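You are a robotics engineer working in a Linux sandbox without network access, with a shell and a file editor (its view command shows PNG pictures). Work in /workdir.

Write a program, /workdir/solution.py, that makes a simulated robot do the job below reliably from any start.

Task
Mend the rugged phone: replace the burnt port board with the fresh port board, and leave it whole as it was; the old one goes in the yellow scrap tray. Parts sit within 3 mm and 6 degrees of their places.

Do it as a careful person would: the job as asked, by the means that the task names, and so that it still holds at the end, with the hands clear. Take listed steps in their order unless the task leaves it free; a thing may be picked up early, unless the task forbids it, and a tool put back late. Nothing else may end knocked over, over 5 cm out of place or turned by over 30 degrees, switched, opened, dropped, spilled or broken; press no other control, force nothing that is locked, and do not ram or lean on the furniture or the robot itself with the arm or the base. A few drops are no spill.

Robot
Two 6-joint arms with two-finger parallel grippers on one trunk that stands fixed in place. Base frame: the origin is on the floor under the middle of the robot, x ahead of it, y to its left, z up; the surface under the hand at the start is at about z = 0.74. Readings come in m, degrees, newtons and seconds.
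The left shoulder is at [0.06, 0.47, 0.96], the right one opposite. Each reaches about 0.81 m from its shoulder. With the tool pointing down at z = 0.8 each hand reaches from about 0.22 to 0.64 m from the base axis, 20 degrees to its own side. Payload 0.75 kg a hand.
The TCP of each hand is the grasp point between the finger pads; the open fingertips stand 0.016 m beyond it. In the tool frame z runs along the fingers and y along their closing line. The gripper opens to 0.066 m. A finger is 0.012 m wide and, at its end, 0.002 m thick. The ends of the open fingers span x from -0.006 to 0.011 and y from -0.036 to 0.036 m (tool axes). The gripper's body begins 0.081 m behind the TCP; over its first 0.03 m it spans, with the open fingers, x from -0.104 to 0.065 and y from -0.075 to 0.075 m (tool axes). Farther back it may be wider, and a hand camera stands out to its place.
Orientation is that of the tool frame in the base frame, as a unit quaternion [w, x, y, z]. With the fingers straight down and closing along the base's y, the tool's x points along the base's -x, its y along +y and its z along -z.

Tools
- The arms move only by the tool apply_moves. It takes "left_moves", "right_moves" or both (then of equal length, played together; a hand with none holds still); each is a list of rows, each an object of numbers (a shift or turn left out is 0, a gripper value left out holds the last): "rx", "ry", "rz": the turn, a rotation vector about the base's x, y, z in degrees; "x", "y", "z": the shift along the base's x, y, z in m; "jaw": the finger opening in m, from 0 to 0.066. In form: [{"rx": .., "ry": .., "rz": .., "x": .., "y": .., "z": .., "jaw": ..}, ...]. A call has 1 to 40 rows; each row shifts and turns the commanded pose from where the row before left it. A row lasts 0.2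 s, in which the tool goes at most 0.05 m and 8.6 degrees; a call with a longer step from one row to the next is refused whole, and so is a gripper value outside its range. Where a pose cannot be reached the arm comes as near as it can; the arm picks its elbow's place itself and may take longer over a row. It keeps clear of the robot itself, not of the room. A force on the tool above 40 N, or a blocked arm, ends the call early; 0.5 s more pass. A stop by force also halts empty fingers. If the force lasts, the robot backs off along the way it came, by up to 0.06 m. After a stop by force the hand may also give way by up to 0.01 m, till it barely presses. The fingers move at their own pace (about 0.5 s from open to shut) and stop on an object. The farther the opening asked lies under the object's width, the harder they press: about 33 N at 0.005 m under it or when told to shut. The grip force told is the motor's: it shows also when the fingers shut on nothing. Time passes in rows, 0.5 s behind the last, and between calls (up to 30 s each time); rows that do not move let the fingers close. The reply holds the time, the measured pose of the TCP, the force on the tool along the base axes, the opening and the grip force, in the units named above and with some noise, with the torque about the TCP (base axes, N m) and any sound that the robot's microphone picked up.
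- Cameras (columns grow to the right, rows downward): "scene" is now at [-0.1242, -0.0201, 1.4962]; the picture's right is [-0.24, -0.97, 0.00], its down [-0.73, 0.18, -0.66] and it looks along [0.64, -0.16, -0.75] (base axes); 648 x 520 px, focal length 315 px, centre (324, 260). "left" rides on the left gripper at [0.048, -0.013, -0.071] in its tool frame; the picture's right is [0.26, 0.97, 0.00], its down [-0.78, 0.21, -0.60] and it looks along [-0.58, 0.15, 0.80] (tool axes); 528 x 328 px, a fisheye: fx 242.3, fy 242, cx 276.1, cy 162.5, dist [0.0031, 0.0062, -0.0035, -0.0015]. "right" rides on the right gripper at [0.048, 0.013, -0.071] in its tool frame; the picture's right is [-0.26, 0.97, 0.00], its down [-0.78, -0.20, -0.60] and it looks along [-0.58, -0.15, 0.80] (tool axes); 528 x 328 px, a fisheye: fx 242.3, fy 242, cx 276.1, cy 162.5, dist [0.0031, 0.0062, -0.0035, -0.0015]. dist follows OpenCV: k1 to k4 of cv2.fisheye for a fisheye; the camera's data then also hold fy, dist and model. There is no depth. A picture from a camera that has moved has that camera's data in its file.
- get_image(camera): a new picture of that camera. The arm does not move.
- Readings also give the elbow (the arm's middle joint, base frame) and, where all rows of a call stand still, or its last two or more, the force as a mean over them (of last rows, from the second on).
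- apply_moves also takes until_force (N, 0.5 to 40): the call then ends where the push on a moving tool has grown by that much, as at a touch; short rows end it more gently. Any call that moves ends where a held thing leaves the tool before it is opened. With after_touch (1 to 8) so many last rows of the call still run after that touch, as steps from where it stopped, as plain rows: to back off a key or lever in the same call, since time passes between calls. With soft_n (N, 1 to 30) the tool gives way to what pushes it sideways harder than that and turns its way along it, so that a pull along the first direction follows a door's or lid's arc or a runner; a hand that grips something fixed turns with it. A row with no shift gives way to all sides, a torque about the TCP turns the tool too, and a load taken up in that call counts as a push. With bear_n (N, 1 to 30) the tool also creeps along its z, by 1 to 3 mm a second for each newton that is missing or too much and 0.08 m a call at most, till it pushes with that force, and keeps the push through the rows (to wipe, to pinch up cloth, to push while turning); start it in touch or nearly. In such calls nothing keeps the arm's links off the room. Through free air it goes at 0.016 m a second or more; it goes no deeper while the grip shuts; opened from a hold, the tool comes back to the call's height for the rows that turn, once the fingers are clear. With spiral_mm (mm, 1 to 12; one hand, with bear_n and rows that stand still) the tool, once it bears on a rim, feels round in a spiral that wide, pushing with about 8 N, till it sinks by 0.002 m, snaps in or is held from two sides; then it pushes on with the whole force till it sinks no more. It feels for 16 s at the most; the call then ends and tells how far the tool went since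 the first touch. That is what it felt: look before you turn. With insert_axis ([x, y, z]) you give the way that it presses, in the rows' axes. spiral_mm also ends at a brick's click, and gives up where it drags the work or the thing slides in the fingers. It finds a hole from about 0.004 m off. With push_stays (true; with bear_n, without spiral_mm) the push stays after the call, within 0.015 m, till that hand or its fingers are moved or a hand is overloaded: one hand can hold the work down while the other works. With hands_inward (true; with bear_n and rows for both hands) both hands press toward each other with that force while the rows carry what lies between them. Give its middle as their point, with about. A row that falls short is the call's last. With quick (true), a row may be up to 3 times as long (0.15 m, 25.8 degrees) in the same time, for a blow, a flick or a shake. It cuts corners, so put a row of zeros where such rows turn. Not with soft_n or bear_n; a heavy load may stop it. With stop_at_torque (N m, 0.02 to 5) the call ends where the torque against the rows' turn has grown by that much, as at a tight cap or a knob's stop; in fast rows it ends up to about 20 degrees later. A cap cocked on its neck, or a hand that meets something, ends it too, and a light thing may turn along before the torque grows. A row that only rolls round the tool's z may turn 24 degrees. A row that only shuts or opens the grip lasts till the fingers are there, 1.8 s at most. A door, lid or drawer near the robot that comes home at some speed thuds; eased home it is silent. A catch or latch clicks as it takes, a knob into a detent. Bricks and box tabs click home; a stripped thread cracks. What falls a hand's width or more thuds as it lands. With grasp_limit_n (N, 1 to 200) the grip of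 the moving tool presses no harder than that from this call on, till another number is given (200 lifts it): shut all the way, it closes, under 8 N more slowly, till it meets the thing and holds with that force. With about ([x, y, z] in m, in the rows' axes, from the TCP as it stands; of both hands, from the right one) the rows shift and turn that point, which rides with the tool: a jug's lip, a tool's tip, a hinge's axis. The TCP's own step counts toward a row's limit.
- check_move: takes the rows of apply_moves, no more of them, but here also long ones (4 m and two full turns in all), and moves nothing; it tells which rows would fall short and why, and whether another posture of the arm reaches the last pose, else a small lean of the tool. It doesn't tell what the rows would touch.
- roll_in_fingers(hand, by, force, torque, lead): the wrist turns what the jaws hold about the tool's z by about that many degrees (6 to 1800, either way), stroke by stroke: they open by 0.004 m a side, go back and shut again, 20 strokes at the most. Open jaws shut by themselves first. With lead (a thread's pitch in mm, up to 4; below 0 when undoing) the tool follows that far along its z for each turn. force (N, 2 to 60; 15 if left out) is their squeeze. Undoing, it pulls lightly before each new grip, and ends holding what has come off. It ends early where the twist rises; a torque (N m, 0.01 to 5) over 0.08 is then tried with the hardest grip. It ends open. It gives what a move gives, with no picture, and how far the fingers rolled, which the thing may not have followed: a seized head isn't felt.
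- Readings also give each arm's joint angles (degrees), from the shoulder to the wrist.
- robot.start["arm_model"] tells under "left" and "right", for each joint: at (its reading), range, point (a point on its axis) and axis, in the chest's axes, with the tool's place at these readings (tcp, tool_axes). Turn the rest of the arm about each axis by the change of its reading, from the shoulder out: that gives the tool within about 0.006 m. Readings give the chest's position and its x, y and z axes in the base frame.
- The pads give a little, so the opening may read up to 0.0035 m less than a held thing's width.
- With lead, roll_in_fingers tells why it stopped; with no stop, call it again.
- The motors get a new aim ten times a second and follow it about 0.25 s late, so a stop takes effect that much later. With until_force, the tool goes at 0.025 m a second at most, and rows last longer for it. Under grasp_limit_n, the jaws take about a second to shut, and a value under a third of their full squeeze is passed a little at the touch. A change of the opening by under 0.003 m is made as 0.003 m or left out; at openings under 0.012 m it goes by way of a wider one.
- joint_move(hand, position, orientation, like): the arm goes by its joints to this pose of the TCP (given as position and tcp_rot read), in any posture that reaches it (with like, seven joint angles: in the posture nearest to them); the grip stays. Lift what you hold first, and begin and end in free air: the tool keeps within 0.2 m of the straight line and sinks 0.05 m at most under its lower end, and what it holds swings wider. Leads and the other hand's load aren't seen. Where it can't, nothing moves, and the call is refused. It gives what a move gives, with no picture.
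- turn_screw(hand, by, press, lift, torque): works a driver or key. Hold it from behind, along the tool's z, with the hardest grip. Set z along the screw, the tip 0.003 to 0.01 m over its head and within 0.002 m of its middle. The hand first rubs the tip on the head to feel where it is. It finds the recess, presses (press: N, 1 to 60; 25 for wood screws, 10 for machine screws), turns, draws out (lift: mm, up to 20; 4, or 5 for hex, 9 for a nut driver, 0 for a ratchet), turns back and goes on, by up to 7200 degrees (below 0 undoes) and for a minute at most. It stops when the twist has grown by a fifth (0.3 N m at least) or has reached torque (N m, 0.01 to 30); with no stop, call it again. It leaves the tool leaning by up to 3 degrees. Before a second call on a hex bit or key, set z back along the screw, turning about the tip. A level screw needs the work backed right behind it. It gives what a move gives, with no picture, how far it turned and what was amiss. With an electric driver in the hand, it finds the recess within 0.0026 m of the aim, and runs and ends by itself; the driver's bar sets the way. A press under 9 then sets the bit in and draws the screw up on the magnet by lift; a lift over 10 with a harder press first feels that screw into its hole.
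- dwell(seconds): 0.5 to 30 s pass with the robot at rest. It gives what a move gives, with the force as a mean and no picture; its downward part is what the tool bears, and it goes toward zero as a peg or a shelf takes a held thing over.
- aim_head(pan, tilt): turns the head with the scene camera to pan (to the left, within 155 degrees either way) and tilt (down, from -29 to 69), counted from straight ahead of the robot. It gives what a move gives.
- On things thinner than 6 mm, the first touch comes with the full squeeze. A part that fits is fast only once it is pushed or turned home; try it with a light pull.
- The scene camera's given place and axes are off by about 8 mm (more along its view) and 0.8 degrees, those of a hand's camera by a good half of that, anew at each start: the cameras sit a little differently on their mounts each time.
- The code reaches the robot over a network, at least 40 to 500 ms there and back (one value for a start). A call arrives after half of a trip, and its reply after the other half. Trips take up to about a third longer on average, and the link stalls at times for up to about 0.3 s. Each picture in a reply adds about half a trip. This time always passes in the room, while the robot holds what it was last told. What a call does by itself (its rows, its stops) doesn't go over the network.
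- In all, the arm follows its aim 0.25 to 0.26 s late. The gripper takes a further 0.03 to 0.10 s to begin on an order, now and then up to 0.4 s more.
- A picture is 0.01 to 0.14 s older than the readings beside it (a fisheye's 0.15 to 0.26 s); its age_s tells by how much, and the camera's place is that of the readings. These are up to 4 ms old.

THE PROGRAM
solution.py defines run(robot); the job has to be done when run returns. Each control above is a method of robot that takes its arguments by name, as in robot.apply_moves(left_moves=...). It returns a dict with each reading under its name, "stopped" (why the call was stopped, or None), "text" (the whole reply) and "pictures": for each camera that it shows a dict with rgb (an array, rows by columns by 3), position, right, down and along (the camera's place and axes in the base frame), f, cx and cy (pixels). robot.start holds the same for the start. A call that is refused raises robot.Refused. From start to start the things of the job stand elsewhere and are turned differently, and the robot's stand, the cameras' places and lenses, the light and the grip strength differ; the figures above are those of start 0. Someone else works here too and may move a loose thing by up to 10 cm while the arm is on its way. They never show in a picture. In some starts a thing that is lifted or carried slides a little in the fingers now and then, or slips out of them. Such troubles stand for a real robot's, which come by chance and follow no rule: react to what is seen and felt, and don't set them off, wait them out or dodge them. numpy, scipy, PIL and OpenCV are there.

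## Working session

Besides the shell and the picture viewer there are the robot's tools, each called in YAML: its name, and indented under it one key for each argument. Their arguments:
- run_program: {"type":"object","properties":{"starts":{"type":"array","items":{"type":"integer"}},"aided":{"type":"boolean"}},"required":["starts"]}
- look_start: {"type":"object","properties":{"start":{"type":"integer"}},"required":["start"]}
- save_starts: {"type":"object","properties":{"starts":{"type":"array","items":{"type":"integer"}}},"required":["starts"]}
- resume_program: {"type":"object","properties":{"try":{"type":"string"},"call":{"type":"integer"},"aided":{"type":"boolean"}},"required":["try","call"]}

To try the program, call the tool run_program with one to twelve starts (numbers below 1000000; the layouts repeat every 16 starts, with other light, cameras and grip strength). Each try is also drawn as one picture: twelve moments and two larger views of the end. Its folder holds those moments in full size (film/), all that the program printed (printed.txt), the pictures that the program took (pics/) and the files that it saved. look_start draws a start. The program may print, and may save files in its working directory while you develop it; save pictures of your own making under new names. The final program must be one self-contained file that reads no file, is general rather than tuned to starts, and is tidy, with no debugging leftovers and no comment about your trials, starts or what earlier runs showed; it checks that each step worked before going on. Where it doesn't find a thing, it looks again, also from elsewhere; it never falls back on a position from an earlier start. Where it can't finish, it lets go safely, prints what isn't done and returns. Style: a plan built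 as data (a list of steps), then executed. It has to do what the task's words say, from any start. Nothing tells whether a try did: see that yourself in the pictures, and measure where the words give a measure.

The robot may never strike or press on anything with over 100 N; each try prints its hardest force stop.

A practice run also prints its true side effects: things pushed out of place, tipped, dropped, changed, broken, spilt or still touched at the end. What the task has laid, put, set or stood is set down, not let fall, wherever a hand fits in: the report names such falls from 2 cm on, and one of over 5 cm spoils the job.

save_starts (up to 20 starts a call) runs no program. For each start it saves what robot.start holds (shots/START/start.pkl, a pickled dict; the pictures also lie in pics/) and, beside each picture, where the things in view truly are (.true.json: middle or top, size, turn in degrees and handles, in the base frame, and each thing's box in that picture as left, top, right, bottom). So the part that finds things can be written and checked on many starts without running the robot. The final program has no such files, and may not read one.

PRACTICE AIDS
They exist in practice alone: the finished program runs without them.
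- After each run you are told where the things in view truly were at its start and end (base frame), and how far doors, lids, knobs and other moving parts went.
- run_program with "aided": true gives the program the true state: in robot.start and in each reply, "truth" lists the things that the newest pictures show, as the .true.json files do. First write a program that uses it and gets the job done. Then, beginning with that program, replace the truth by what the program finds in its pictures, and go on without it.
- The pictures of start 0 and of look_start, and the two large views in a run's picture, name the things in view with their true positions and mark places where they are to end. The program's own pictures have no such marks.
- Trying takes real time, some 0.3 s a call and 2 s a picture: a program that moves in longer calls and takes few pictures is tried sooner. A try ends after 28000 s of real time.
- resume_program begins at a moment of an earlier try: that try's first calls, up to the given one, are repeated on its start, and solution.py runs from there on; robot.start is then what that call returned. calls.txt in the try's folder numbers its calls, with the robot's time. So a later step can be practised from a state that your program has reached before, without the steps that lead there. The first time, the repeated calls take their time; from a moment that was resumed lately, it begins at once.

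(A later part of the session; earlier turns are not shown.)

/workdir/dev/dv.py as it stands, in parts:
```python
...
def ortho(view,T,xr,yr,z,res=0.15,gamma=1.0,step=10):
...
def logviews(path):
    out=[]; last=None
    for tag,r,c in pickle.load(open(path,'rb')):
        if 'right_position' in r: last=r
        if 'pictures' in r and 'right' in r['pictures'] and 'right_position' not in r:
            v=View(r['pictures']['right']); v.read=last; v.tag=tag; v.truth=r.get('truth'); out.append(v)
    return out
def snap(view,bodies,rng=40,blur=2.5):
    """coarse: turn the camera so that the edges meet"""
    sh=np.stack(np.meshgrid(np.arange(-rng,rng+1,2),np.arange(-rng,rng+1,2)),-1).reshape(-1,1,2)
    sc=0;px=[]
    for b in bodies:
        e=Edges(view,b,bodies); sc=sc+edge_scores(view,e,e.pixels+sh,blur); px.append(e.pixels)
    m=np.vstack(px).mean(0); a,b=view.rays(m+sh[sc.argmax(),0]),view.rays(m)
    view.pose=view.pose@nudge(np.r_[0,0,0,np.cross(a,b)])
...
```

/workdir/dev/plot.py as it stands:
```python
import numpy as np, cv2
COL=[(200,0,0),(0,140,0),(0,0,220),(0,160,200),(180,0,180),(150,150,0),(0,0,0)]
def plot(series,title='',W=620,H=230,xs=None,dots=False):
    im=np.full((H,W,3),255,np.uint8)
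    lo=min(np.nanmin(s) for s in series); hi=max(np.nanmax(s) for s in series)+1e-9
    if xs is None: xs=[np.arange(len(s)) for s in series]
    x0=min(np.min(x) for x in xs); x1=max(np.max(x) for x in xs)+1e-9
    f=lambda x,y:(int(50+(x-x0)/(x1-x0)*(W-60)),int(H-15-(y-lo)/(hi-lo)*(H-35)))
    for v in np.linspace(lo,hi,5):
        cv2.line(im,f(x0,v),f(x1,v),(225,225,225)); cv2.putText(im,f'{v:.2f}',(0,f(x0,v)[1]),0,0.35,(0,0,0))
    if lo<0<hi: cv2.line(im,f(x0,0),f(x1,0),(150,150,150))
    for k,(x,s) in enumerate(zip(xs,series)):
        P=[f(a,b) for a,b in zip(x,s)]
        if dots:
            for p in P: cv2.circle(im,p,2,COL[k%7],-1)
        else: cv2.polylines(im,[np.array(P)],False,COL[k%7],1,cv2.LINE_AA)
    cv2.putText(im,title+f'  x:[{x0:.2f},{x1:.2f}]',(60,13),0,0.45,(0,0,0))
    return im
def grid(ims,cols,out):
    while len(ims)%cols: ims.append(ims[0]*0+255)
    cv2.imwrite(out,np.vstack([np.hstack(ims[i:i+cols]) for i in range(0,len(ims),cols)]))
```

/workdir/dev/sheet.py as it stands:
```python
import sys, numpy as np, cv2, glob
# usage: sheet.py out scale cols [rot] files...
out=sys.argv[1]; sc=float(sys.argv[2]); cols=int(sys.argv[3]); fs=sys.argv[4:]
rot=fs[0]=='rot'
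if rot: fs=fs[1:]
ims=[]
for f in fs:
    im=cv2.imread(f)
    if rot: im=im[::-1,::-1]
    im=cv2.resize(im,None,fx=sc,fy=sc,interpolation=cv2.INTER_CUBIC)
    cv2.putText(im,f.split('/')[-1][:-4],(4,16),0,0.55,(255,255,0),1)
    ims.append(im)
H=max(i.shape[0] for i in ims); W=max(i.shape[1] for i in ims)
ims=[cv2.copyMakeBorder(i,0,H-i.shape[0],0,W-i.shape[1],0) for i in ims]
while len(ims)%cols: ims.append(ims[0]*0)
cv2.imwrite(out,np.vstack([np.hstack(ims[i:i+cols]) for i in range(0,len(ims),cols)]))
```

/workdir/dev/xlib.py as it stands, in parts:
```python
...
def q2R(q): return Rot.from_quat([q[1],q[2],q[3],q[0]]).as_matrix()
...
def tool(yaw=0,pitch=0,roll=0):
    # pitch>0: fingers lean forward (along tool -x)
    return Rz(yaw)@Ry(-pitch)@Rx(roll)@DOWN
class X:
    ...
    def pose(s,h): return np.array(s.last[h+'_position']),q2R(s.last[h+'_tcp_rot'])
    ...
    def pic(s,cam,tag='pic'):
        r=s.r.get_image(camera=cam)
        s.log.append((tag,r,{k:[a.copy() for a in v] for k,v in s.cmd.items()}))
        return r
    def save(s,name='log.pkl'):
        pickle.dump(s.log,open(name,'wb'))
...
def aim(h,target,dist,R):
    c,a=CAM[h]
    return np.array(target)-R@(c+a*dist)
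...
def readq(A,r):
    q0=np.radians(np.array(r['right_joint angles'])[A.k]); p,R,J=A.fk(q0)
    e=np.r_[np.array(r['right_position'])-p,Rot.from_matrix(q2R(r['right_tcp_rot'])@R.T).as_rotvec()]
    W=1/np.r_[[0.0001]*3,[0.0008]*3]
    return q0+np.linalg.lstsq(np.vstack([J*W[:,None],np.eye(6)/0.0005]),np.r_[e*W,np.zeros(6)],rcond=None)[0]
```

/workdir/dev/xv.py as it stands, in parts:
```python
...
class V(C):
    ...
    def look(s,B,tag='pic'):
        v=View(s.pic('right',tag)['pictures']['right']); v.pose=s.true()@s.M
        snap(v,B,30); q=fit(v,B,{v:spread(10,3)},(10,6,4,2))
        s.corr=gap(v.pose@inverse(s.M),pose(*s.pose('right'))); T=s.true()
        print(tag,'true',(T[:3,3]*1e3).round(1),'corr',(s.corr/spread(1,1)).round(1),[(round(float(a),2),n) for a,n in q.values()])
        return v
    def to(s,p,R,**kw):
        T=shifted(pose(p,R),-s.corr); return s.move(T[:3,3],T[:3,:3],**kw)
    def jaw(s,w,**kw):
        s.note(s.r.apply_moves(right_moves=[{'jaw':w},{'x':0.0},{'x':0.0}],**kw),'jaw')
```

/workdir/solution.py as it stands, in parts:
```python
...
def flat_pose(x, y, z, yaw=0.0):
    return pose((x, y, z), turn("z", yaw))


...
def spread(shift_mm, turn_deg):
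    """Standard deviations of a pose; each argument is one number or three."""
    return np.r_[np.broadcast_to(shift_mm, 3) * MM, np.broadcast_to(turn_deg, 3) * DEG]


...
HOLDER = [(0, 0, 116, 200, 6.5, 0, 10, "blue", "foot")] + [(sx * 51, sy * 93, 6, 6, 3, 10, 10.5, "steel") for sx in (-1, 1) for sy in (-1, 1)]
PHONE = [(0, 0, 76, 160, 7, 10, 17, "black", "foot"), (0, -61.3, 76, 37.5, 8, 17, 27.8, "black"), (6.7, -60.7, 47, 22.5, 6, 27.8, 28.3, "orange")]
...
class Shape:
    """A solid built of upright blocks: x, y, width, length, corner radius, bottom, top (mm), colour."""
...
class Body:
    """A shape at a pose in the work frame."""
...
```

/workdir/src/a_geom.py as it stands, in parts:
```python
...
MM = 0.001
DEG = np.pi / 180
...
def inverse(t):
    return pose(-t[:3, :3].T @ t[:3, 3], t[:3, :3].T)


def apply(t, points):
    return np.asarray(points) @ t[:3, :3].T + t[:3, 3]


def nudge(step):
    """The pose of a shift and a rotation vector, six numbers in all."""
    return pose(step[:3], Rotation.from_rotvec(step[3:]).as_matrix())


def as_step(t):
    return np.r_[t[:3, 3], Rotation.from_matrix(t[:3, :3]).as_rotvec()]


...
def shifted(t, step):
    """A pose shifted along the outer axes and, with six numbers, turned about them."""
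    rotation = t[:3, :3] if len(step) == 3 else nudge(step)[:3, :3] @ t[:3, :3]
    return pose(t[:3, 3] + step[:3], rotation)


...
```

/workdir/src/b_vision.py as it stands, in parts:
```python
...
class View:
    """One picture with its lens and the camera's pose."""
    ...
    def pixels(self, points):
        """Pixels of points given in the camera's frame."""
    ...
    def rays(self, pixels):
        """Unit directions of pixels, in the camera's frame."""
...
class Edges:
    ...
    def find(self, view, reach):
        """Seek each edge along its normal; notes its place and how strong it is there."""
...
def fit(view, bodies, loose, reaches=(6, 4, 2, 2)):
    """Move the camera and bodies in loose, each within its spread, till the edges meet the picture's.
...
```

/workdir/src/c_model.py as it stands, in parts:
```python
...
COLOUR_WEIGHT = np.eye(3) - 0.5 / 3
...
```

View /tmp/a.png

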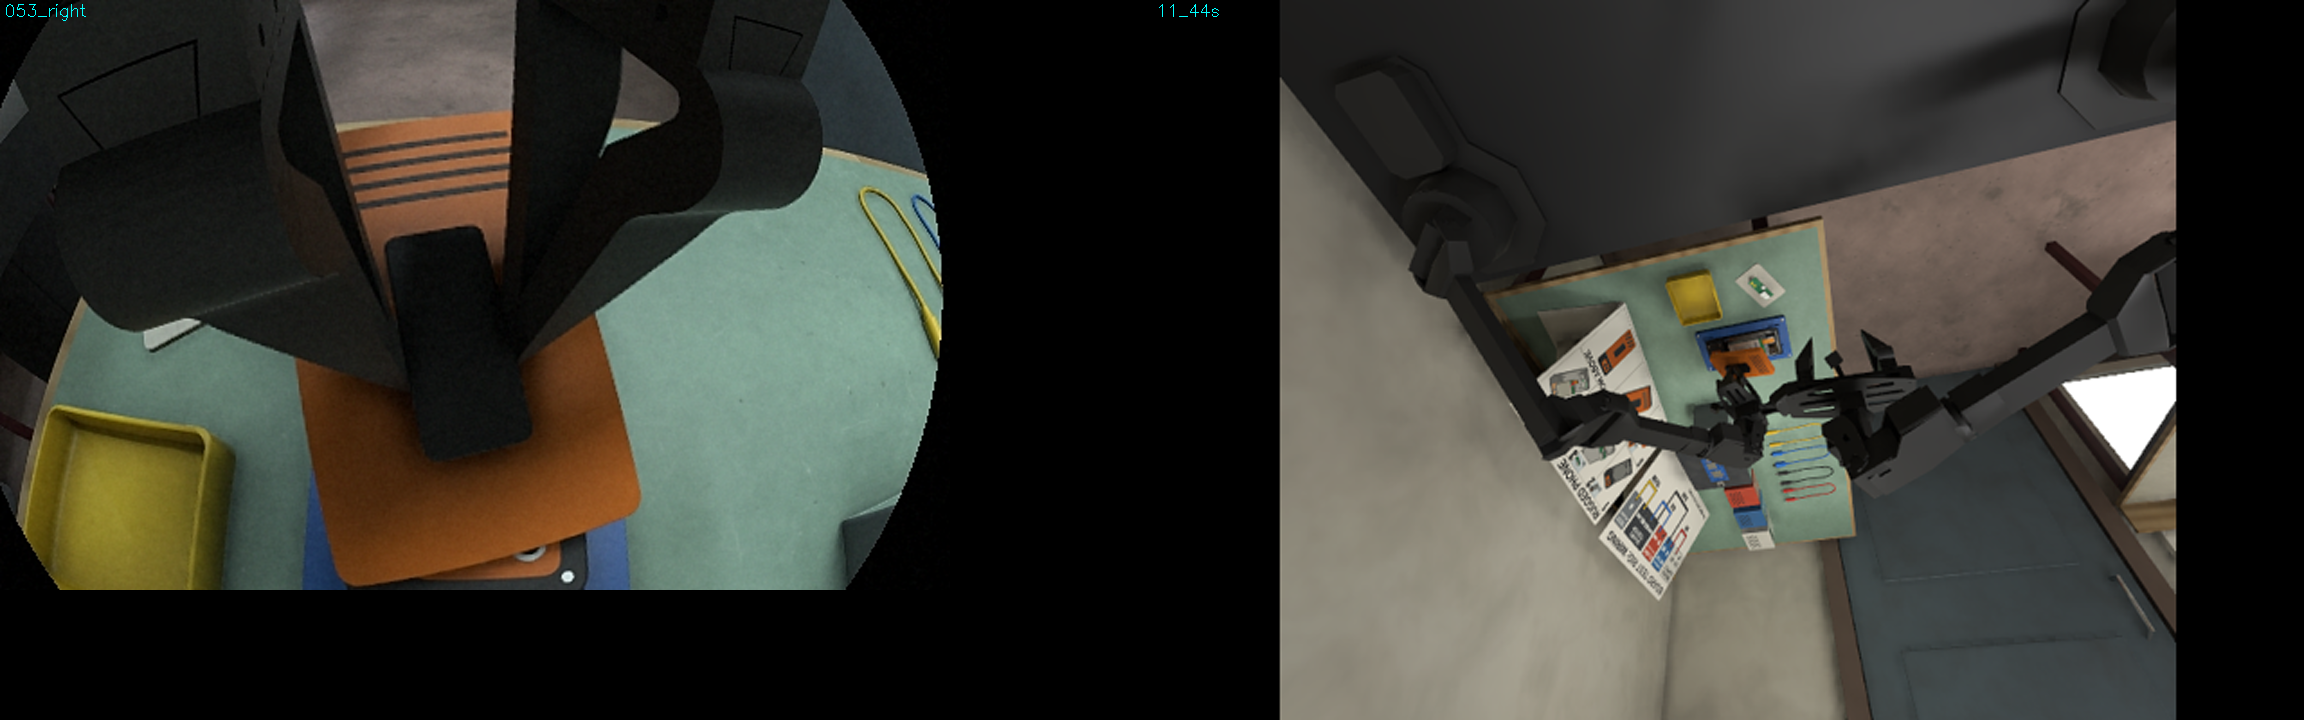

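```bash
cd /workdir; tail -3 runs/009_start0/calls.txt; cat > dev/e8.py <<'EOF'
def run(robot):
    x=V(robot); x.quiet=True
    x.corr=np.array([-3.3,2.6,6.2,2.7,-1.1,-6])*spread(1,1)
    W=flat_pose(0.5,-0.135,0.74)
    B=[Body(Shape(HOLDER),W),Body(Shape(PHONE),W)]
    x.to([0.5,-0.2,0.86],tool(80,0))
    x.to([0.52,-0.305,0.83],tool(0,0))
    x.to([0.52,-0.305,0.782],tool(0,0),step=0.01)
    x.jaw(0.066)
    x.to([0.52,-0.30,0.85],tool(0,0))
    for c,views in (([0.5,-0.125,0.765],[(0,0,0.17),(45,0,0.16),(90,0,0.16),(90,-12,0.19),(135,0,0.16),(170,-8,0.16)]),([0.5,-0.08,0.765],[(170,-10,0.135),(130,0,0.135),(90,0,0.135),(45,0,0.135),(0,5,0.135),(-30,10,0.14)])):
      for yaw,pitch,dist in views:
        R=tool(yaw,pitch); t=aim('right',c,dist,R); t[2]=max(t[2],0.80)
        try: x.to(t,R,hold=2)
        except AssertionError as e: print('skip',yaw); continue
        x.look(B,f'view{yaw}')
    x.pic('scene')
    x.save()
EOF
cat dev/xlib.py src/{a_geom,c_model,b_vision}.py dev/xv.py dev/e8.py > solution.py
```

```text
42 43.0 s apply_moves
43 44.4 s apply_moves
44 44.4 s get_image
```

resume_program:
  try: "runs/009_start0"
  call: 44
  aided: true

```text
start 0: the program ran to its end; ended at 89 s after 30 calls; force stops 1, the hardest at 40 N; side effects: none; picture: runs/010_start0/film.png
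truly, at the start (base frame, m): fresh port board middle [0.36, -0.071, 0.756], turned -150.0 degrees; orange back cover middle [0.5, -0.116, 0.768], turned 180.0 degrees; yellow scrap tray top [0.35, -0.205, 0.744], turned -180.0 degrees; leaflet middle [0.529, -0.468, 0.873], turned 174.0 degrees; yellow scrap tray middle [0.35, -0.205, 0.752], turned -180.0 degrees; rugged phone middle [0.5, -0.135, 0.759], turned 180.0 degrees; board rest middle [0.36, -0.071, 0.746], turned -150.0 degrees
truly, at the end (base frame, m): fresh port board middle [0.36, -0.071, 0.756], turned -150.0 degrees; speaker module middle [0.484, -0.073, 0.762], turned -180.0 degrees; large battery middle [0.5, -0.117, 0.762], turned 180.0 degrees; orange back cover middle [0.537, -0.307, 0.751], turned 92.0 degrees; burnt port board middle [0.5, -0.073, 0.761], turned -180.0 degrees; yellow scrap tray top [0.35, -0.205, 0.744], turned -180.0 degrees; rugged phone middle [0.5, -0.135, 0.759], turned -180.0 degrees; board rest middle [0.36, -0.071, 0.746], turned -150.0 degrees; yellow scrap tray middle [0.35, -0.205, 0.752], turned -180.0 degrees; yellow plug middle [0.822, -0.133, 0.745], turned -180.0 degrees; yellow lead middle [0.85, -0.042, 0.743]; leaflet middle [0.529, -0.468, 0.873], turned 174.0 degrees; yellow plug middle [0.878, -0.133, 0.745], turned 180.0 degrees
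[1] jaw t=53.9 p=[ 0.5215 -0.3106  0.78  ] p-cmd=[ 3.0676  5.4524 19.7104] rot-cmd=[-2.94 -0.52  0.76] F=[1.2, 1.7, 1.1] T=[0.02, 0.05, -0.04] w=0.066 g=0.1 stop=None pics=[]
     ["right joints allow a turn about the tool's z of: [150.0, -190.0]", 'stops so far: 1, the hardest at 40 N']
view0 true [ 451.  -113.   828.8] corr [-4.2  4.7  5.3  2.5 -1.9 -6. ] [(0.8, 435), (0.68, 414)]
view45 true [ 464.2 -153.2  824.3] corr [-4.2  4.5  6.   2.5 -1.8 -6.3] [(0.69, 440), (0.79, 380)]
view90 true [ 492.1 -173.8  822.2] corr [-3.1  2.7  6.1  2.4 -1.2 -6.3] [(0.9, 294), (0.69, 330)]
view90 true [ 488.9 -166.2  853.4] corr [-4.4  4.9  4.4  2.8 -2.2 -5.8] [(0.98, 339), (0.95, 293)]
view135 true [ 531.2 -167.   821.2] corr [-1.1  2.3  4.7  2.2 -0.  -6.2] [(0.74, 392), (0.76, 374)]
view170 true [ 539.4 -140.9  826.2] corr [-2.7  2.9  6.8  2.8 -0.5 -5.9] [(0.82, 440), (0.63, 407)]
view170 true [523.5 -89.6 802.9] corr [-3.8  3.4  5.9  3.  -0.3 -5.8] [(0.83, 408), (0.64, 410)]
view130 true [ 517.  -107.5  799.6] corr [-3.8  2.8  6.   2.7 -0.8 -6. ] [(0.76, 225), (0.78, 194)]
view90 true [ 494.  -110.8  800.5] corr [-3.7  3.5  6.2  2.8 -1.1 -6. ] [(0.81, 214), (0.91, 160)]
view45 true [475.3 -98.  807.2] corr [-4.9  5.1  5.3  2.7 -1.9 -6.1] [(0.77, 335), (0.8, 409)]
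view0 true [472.9 -76.7 812.5] corr [-5.3  5.1  5.1  2.9 -2.1 -5.8] [(0.89, 376), (0.69, 415)]
view-30 true [476.2 -57.9 797.7] corr [-6.3  5.   4.7  3.1 -2.3 -5.2] [(0.76, 433), (0.59, 448)]
```

```bash
cd /workdir; python3 - <<'EOF'
import pickle
L=pickle.load(open('/workdir/runs/010_start0/log.pkl','rb'))
for t in L[-1][1]['truth'][:5]: print(t)
EOF
P=runs/010_start0/pics; python3 dev/sheet.py /tmp/a.png 1.8 2 rot $(ls $P/*_right.png | tail -12 | sed -n '1p;3p;7p;9p;10p;11p')
```

```text
{'name': 'fresh port board', 'centre': [0.36, -0.071, 0.756], 'size': [0.056, 0.02, 0.008], 'yaw': -150.0, 'tilt': 0, 'foot_top_z': [0.752, 0.76]}
{'name': 'speaker module', 'centre': [0.484, -0.073, 0.762], 'size': [0.022, 0.02, 0.008], 'yaw': -180.0, 'tilt': 0, 'foot_top_z': [0.758, 0.766]}
{'name': 'large battery', 'centre': [0.5, -0.117, 0.762], 'size': [0.048, 0.1, 0.011], 'yaw': 180.0, 'tilt': 0, 'foot_top_z': [0.757, 0.768]}
{'name': 'orange back cover', 'centre': [0.537, -0.307, 0.751], 'size': [0.076, 0.122, 0.022], 'yaw': 92.0, 'tilt': 0, 'foot_top_z': [0.74, 0.762]}
{'name': 'burnt port board', 'centre': [0.5, -0.073, 0.761], 'size': [0.056, 0.02, 0.008], 'yaw': -180.0, 'tilt': 0, 'foot_top_z': [0.757, 0.765]}
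```

View /tmp/a.png

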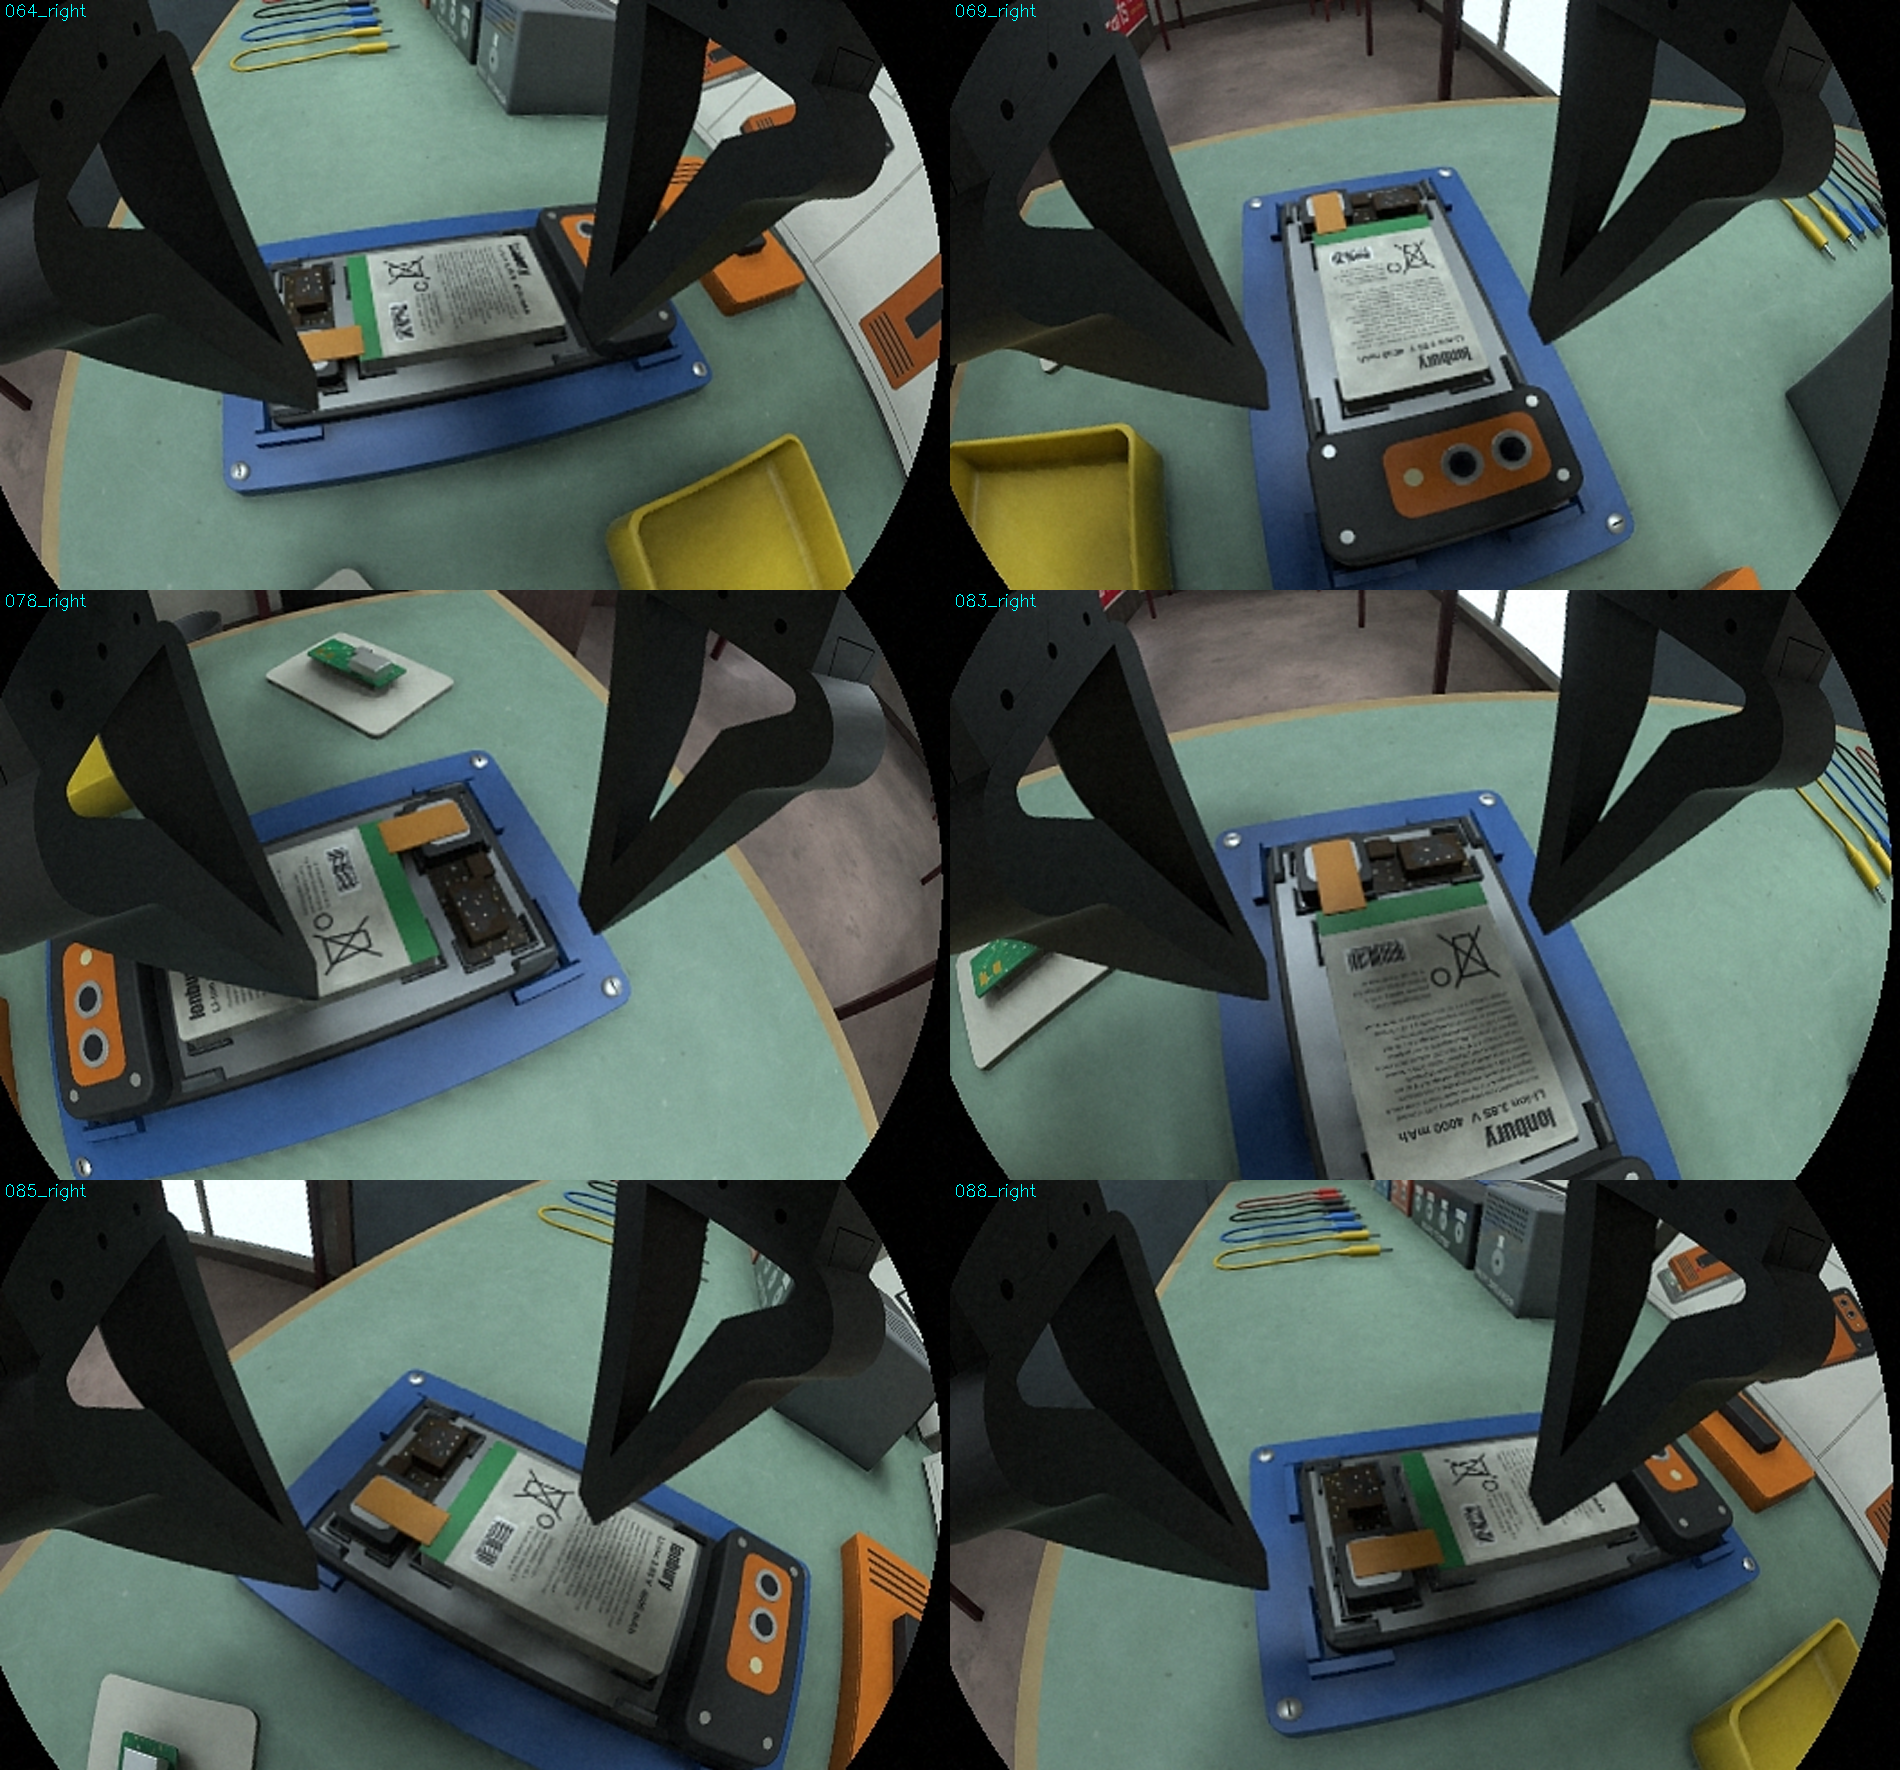

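```bash
cd /workdir; cat > /tmp/an.py <<'EOF'
exec(open('/workdir/dev/dv.py').read())
V=logviews('/workdir/runs/010_start0/log.pkl')
W=flat_pose(0.5,-0.135,0.74)
B=[Body(Shape(HOLDER),W),Body(Shape(PHONE),W)]
for v in V:
    v.pose=shifted(v.told,np.array([-6,3,2,2.6,-1.2,-6])*spread(1,1)); snap(v,B); fit(v,B,{v:spread(20,6)},(10,6,4,2))
pickle.dump([v.pose for v in V],open('/tmp/poses10.pkl','wb'))
ims=[ortho(V[i],W,(-45,45),(35,90),z,res=0.1,gamma=0.55,step=5) for i,z in ((6,19),(6,26.5),(10,19),(8,26.5))]
grid(ims,2,'/tmp/a.png')
EOF
python3 /tmp/an.py
```

```text
(no output)
```

View /tmp/a.png

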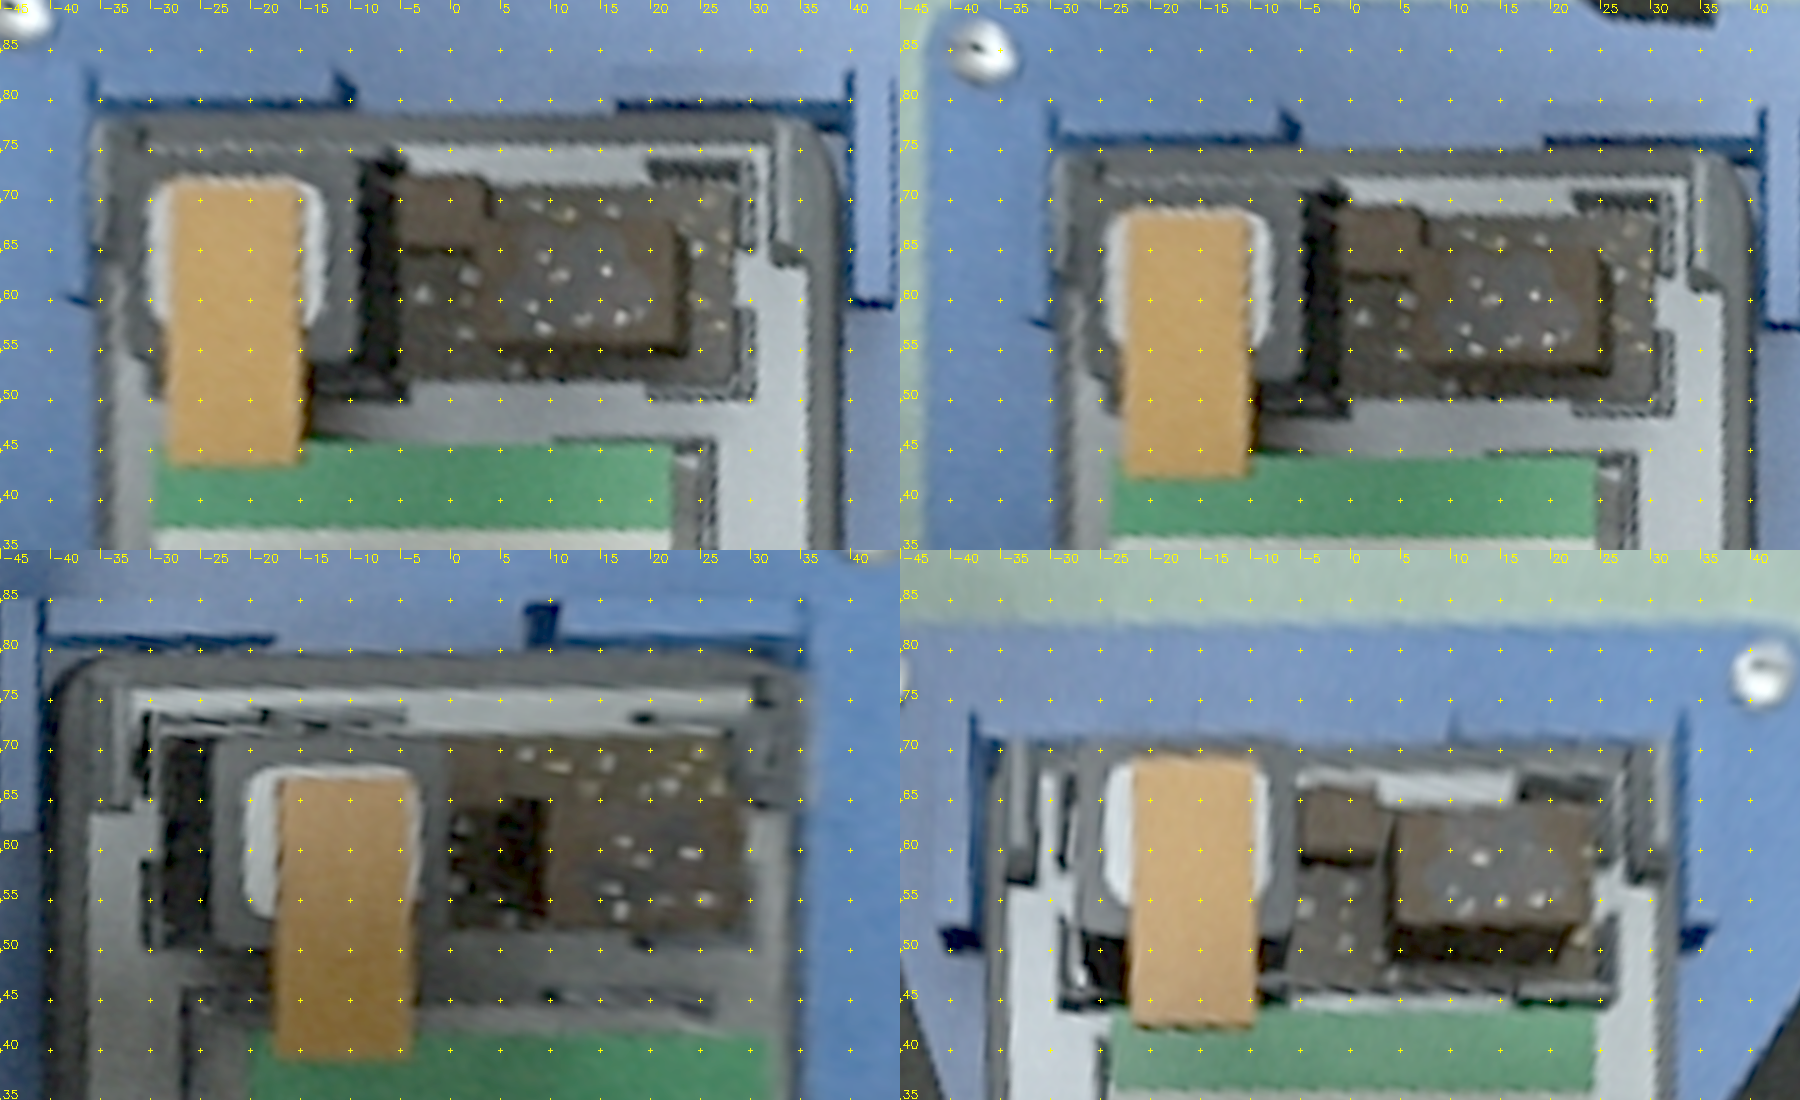

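```bash
cd /workdir; cat >> dev/dv.py <<'EOF'
def zoom(rgb,box,sc,gamma=0.5,step=20):
    x0,y0,x1,y1=box
    im=(255*(rgb[y0:y1,x0:x1,::-1]/255.)**gamma).astype(np.uint8); im=cv2.resize(im,None,fx=sc,fy=sc,interpolation=cv2.INTER_CUBIC)
    for x in range(-(-x0//step)*step,x1,step):
        u=int((x-x0+0.5)*sc); cv2.putText(im,str(x),(u+2,12),0,0.4,(0,255,255))
        for y in range(-(-y0//step)*step,y1,step):
            v=int((y-y0+0.5)*sc); cv2.putText(im,str(y),(2,v-2),0,0.4,(0,255,255)); cv2.drawMarker(im,(u,v),(0,255,255),0,5)
    return im
EOF
cat > /tmp/an.py <<'EOF'
exec(open('/workdir/dev/dv.py').read())
V=logviews('/workdir/runs/008_start0/log.pkl')
print([v.read['right_grip_width'] for v in V])
grid([zoom(V[i].rgb,(0,85,528,328),3.5,0.45) for i in (1,3)],1,'/tmp/a.png')
EOF
python3 /tmp/an.py
```

```text
[0.066, 0.05, 0.035, 0.02, 0.0, 0.0449, 0.0449, 0.0444, 0.0445, 0.0443, 0.0229, 0.0229, 0.0229, 0.0229, 0.0228]
```

View /tmp/a.png

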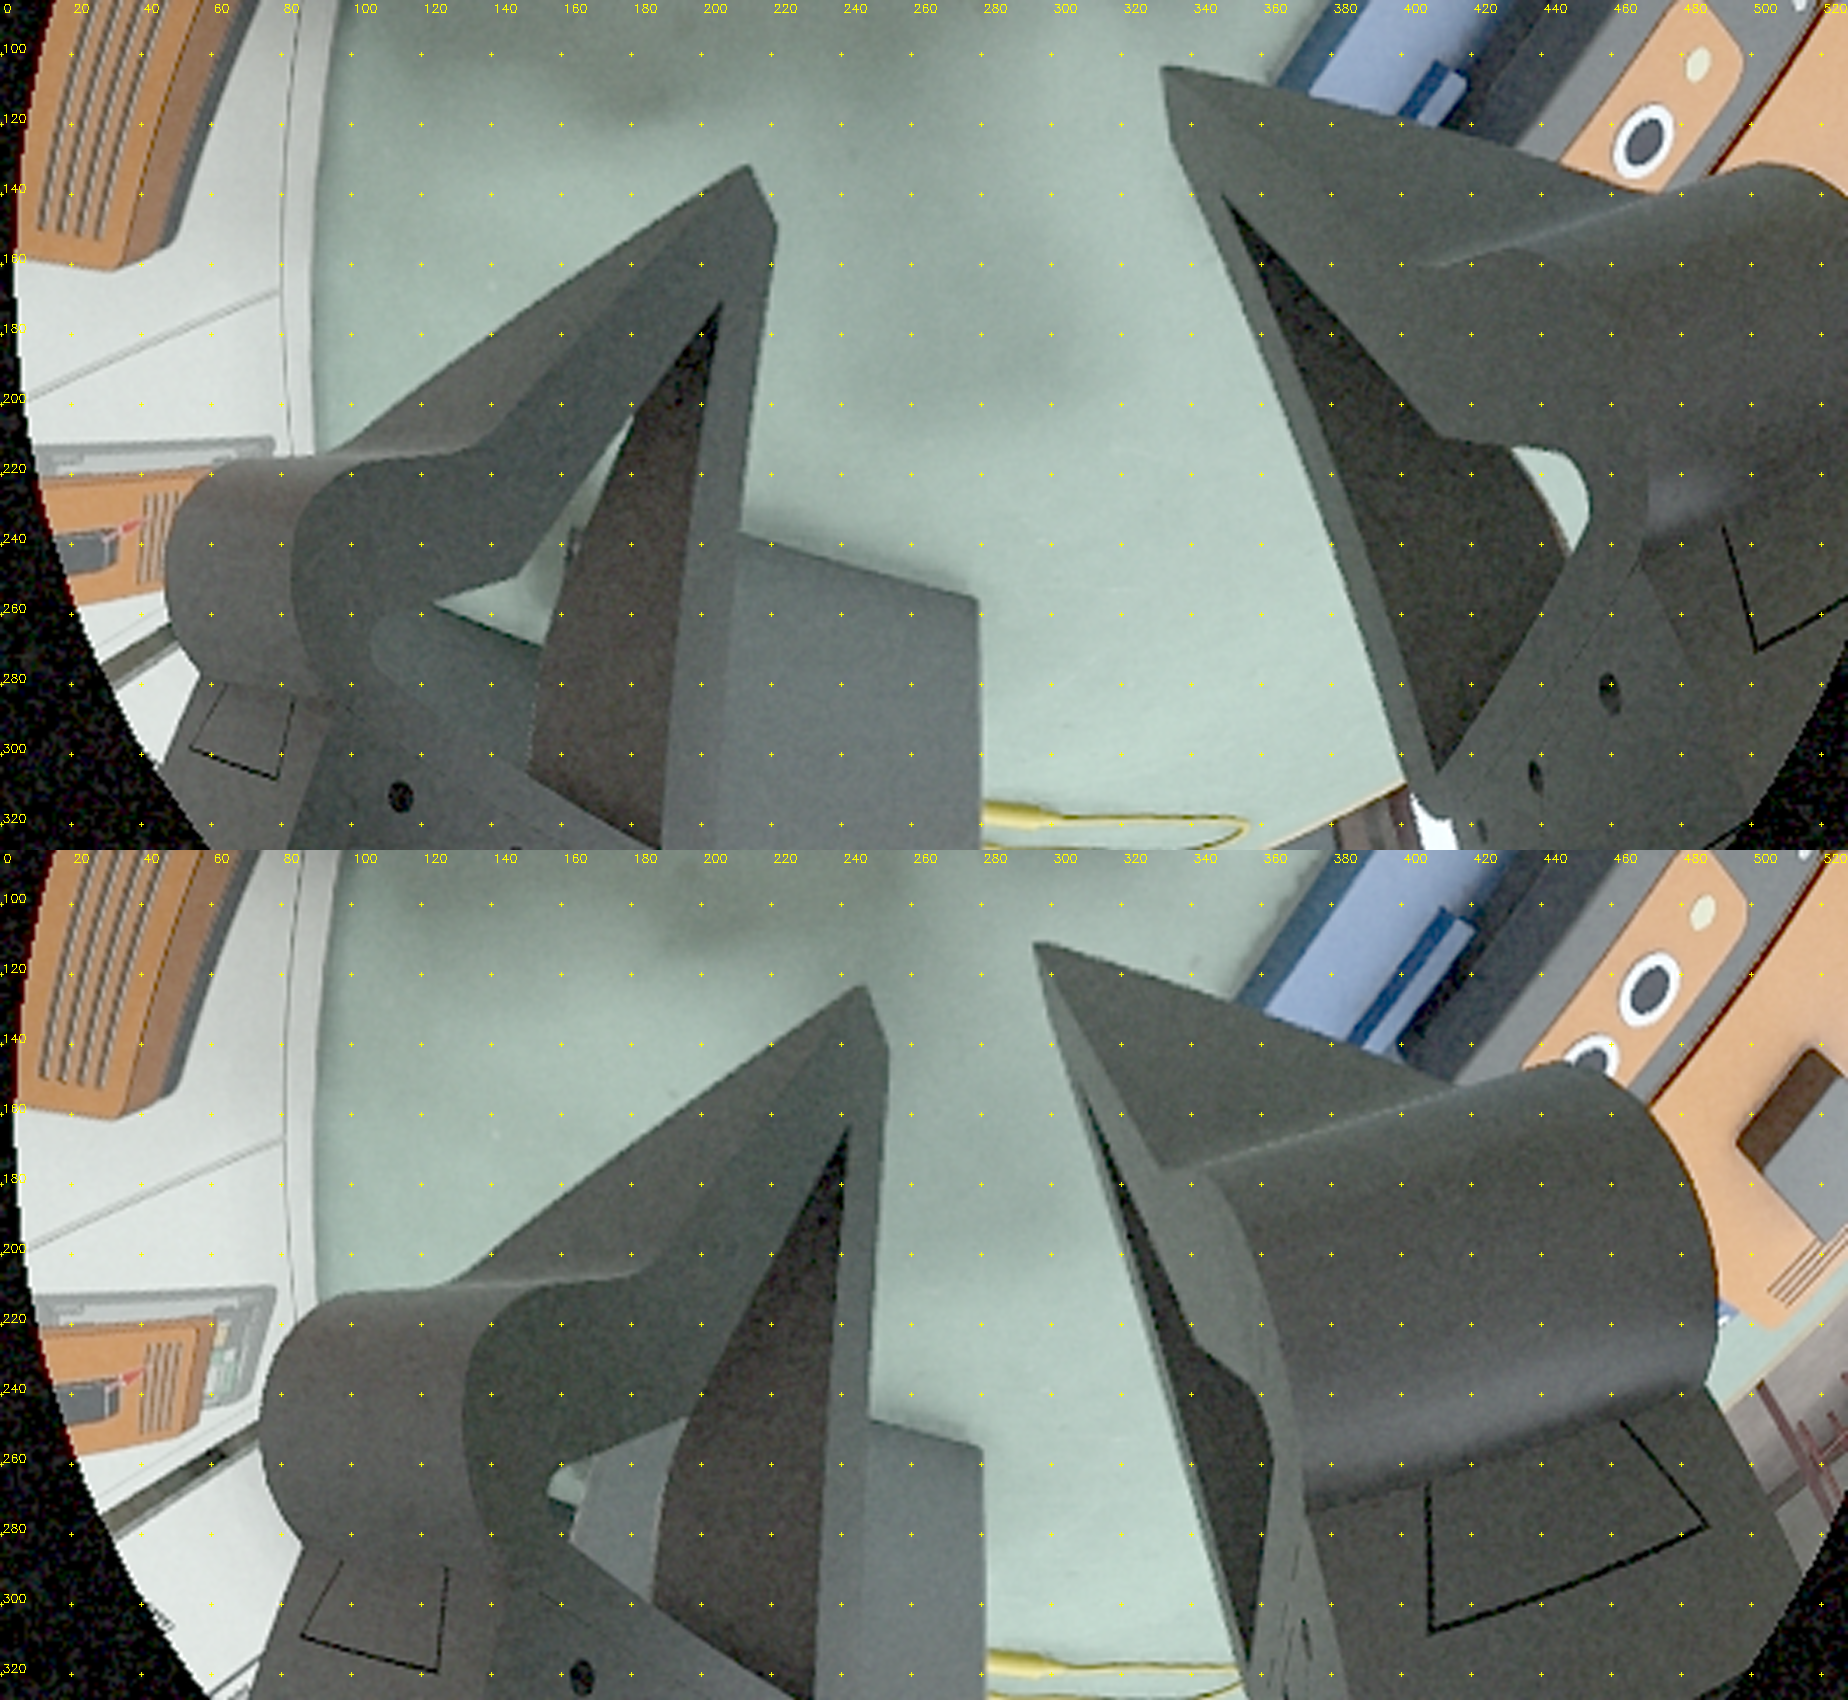

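```bash
cd /workdir; cat > /tmp/fing.py <<'EOF'
exec(open('/workdir/dev/dv.py').read())
from xlib import q2R
V=logviews('/workdir/runs/008_start0/log.pkl')[:5]
def toolpose(r): return pose(r['right_position'],q2R(r['right_tcp_rot']))
ST=[pickle.load(open(f'/workdir/shots/{s}/start.pkl','rb')) for s in range(16)]
Ms=np.array([as_step(inverse(toolpose(s))@View(s['pictures']['right']).told) for s in ST]); print(Ms.mean(0)/spread(1,1),Ms.std(0)/spread(1,1))
print([(s['pictures']['right']['f'],s['pictures']['right']['cx'],s['pictures']['right']['cy']) for s in ST[:6]])
M0=nudge(Ms.mean(0))
# hand frame: origin between the fingertips; g = (half tip width, back slope, outer slope x, outer slope y, tip thickness, gap offset)
def wires(g,w):
    hw,sb,sx,sy,th,go=g; P=[];T=[];S=[]
    for s in (-1,1):
        y=s*(w*500+go)
        for a,b,n,sg in (((-hw-sb*3,y,-3),(-hw-sb*70,y,-70),30,1),((hw*0.7,y,0),(-hw*0.7,y,0),5,1),((hw+sx*36,y+s*(th+sy*36),-36),(hw+sx*2,y+s*(th+sy*2),-2),24,1)):
            P.append(np.linspace(a,b,n)); d=np.subtract(b,a); T.append(np.tile(d/np.linalg.norm(d)*s,(n,1)))
    return np.vstack(P)*MM,np.vstack(T)
class WE(Edges):
    def __init__(s,v,M,g,w):
        P,T=wires(g,w); L=inverse(M); px=v.pixels(apply(L,P)); al=v.pixels(apply(L,P+T*1e-4))-px
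        s.normals=al[:,::-1]*(1,-1)/np.linalg.norm(al,axis=1,keepdims=True)*SG; s.pixels=px; s.sizes=np.full(len(P),1.0); s.filters=np.full((len(P),3),1/3**.5)@COLOUR_WEIGHT
SG=1
pts={0.05:dict(A=[(213.5,131.5),(331.5,103)],B=[(221.7,147.5),(334,125)]),0.02:dict(A=[(246,123),(295,110.5)],B=[(253.5,140),(299.5,128)])}
def r0(x):
    M=pose(x[:3]*MM,M0[:3,:3]); o=[]
    for w,d in pts.items():
        for k,sx in (('A',1),('B',-1)):
            o.append(V[0].pixels(apply(inverse(M),np.array([[sx*x[3],-w*500,0],[sx*x[3],w*500,0]])*MM))-d[k])
    return np.concatenate(o).ravel()
s=least_squares(r0,[48,13,-87,4]); print(s.x,s.fun.round(1))
M=pose(s.x[:3]*MM,M0[:3,:3])
def linefit(tip,px,y,w):
    r=V[0].rays(px)@M[:3,:3].T; t=(y-M[1,3])/r[1]; return (M[:3,3]+t*r)/MM
print('back',linefit(0,(211,237),-0.025,0),linefit(0,(207,327),-0.025,0),linefit(0,(248,246),-0.01,0))
def r1(x):
    o=[]
    for w,sg,px in ((0.05,-1,(96,214)),(0.05,1,(472,139)),(0.02,-1,(124,208)),(0.02,1,(416,151))):
        a=np.array([s.x[3],sg*w*500,0])*MM; d=np.array([x[0],sg*x[1],-1]); n=np.cross(a-M[:3,3],d); o.append(n@(V[0].rays(px)@M[:3,:3].T)/np.linalg.norm(n)*242)
    return o
s1=least_squares(r1,[0.2,0.3]); print(s1.x,s1.fun)
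b=linefit(0,(207,327),-0.025,0)
g=np.array([s.x[3],(b[0]+s.x[3])/b[2],s1.x[0],s1.x[1],0.3,0])
e=WE(V[1],M,g,0.05); e.find(V[1],4); a=e.weights.sum(); SG=-1; e=WE(V[1],M,g,0.05); e.find(V[1],4); SG=1 if a>e.weights.sum() else -1; print('SG',SG)
for reach in (5,3,2):
    E=[WE(v,M,g,v.read['right_grip_width']) for v in V[:4]]
    for e,v in zip(E,V): e.find(v,reach)
    def res(x):
        L=inverse(pose(x[:3]*MM,nudge(np.r_[0,0,0,x[3:6]*DEG])[:3,:3]@M0[:3,:3]))
        return np.concatenate([((v.pixels(apply(L,wires(x[6:],v.read['right_grip_width'])[0]))-e.targets)*e.normals).sum(1)*e.weights for e,v in zip(E,V)]+[[x[4]*3]])
    s=least_squares(res,np.r_[M[:3,3]/MM,0,0,0,g],loss='cauchy',f_scale=0.4); x=s.x; g=x[6:]; M=pose(x[:3]*MM,nudge(np.r_[0,0,0,x[3:6]*DEG])[:3,:3]@M0[:3,:3])
    print(x,np.median(abs(s.fun[s.fun!=0])),np.sqrt(np.diag(np.linalg.inv(s.jac.T@s.jac)))*0.2)
pickle.dump((M,g,M0),open('/tmp/fing.pkl','wb'))
# silhouette of the finger bases, seen on the inner plane and far side
for px in [(134,214),(100,217),(88,228),(83,248),(86,268),(95,286),(83,327)]: print('inner plane',px,linefit(0,px,-0.025,0))
EOF
python3 /tmp/fing.py
```

```text
[ 47.987   12.8208 -70.319  -25.6784 -33.3555 100.8296] [0.1816 0.1525 0.1459 0.055  0.0955 0.0522]
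[(242.3, 276.1, 162.5), (242.3, 276.1, 162.5), (242.3, 276.1, 162.5), (242.3, 276.1, 162.5), (242.3, 276.1, 162.5), (242.3, 276.1, 162.5)]
[ 45.0507  13.1471 -88.2316   4.4707] [ 0.2 -0.3 -0.3  0.  -0.3  0.6  0.3 -2.6  0.8 -0.5 -0.4  0.5 -0.1  0.4 -0.2  1.9]
back [-13.2599 -25.     -41.3493] [-20.214 -25.    -70.651] [-10.4299 -10.     -48.7563]
[0.2038 0.4508] [-1.1582  1.2177  2.1709 -0.1175]
SG -1
[ 47.8632  10.8567 -92.3757  -1.2224   0.0009  -0.8429   5.6486   0.1028   0.2263   0.3642  -0.2435   1.0701] 0.20280982350776416 [0.1502 0.1023 0.2217 0.0547 0.0666 0.0402 0.0622 0.0031 0.0035 0.0082 0.1973 0.0572]
[ 48.4427  10.9502 -93.9155  -1.2455  -0.0032  -0.8243   5.7784   0.1276   0.2255   0.3687  -1.0525   1.577 ] 0.1927177936398301 [0.1401 0.1077 0.2037 0.054  0.0667 0.0381 0.0563 0.0029 0.0031 0.0069 0.1757 0.0506]
[ 48.5575  10.8924 -94.2137  -1.2757  -0.0031  -0.8474   5.813    0.1301   0.225    0.3695  -1.2502   1.678 ] 0.1894619530211844 [0.1404 0.1127 0.2027 0.0553 0.0667 0.0388 0.0587 0.003  0.0032 0.0072 0.185  0.0514]
inner plane (134, 214) [ 22.4111 -25.     -65.072 ]
inner plane (100, 217) [ 29.0384 -25.     -71.9449]
inner plane (88, 228) [ 30.047  -25.     -75.3748]
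inner plane (83, 248) [ 29.1081 -25.     -78.8301]
inner plane (86, 268) [ 26.9745 -25.     -81.2652]
inner plane (95, 286) [ 23.9832 -25.     -82.8695]
inner plane (83, 327) [ 23.5896 -25.     -90.3478]
```

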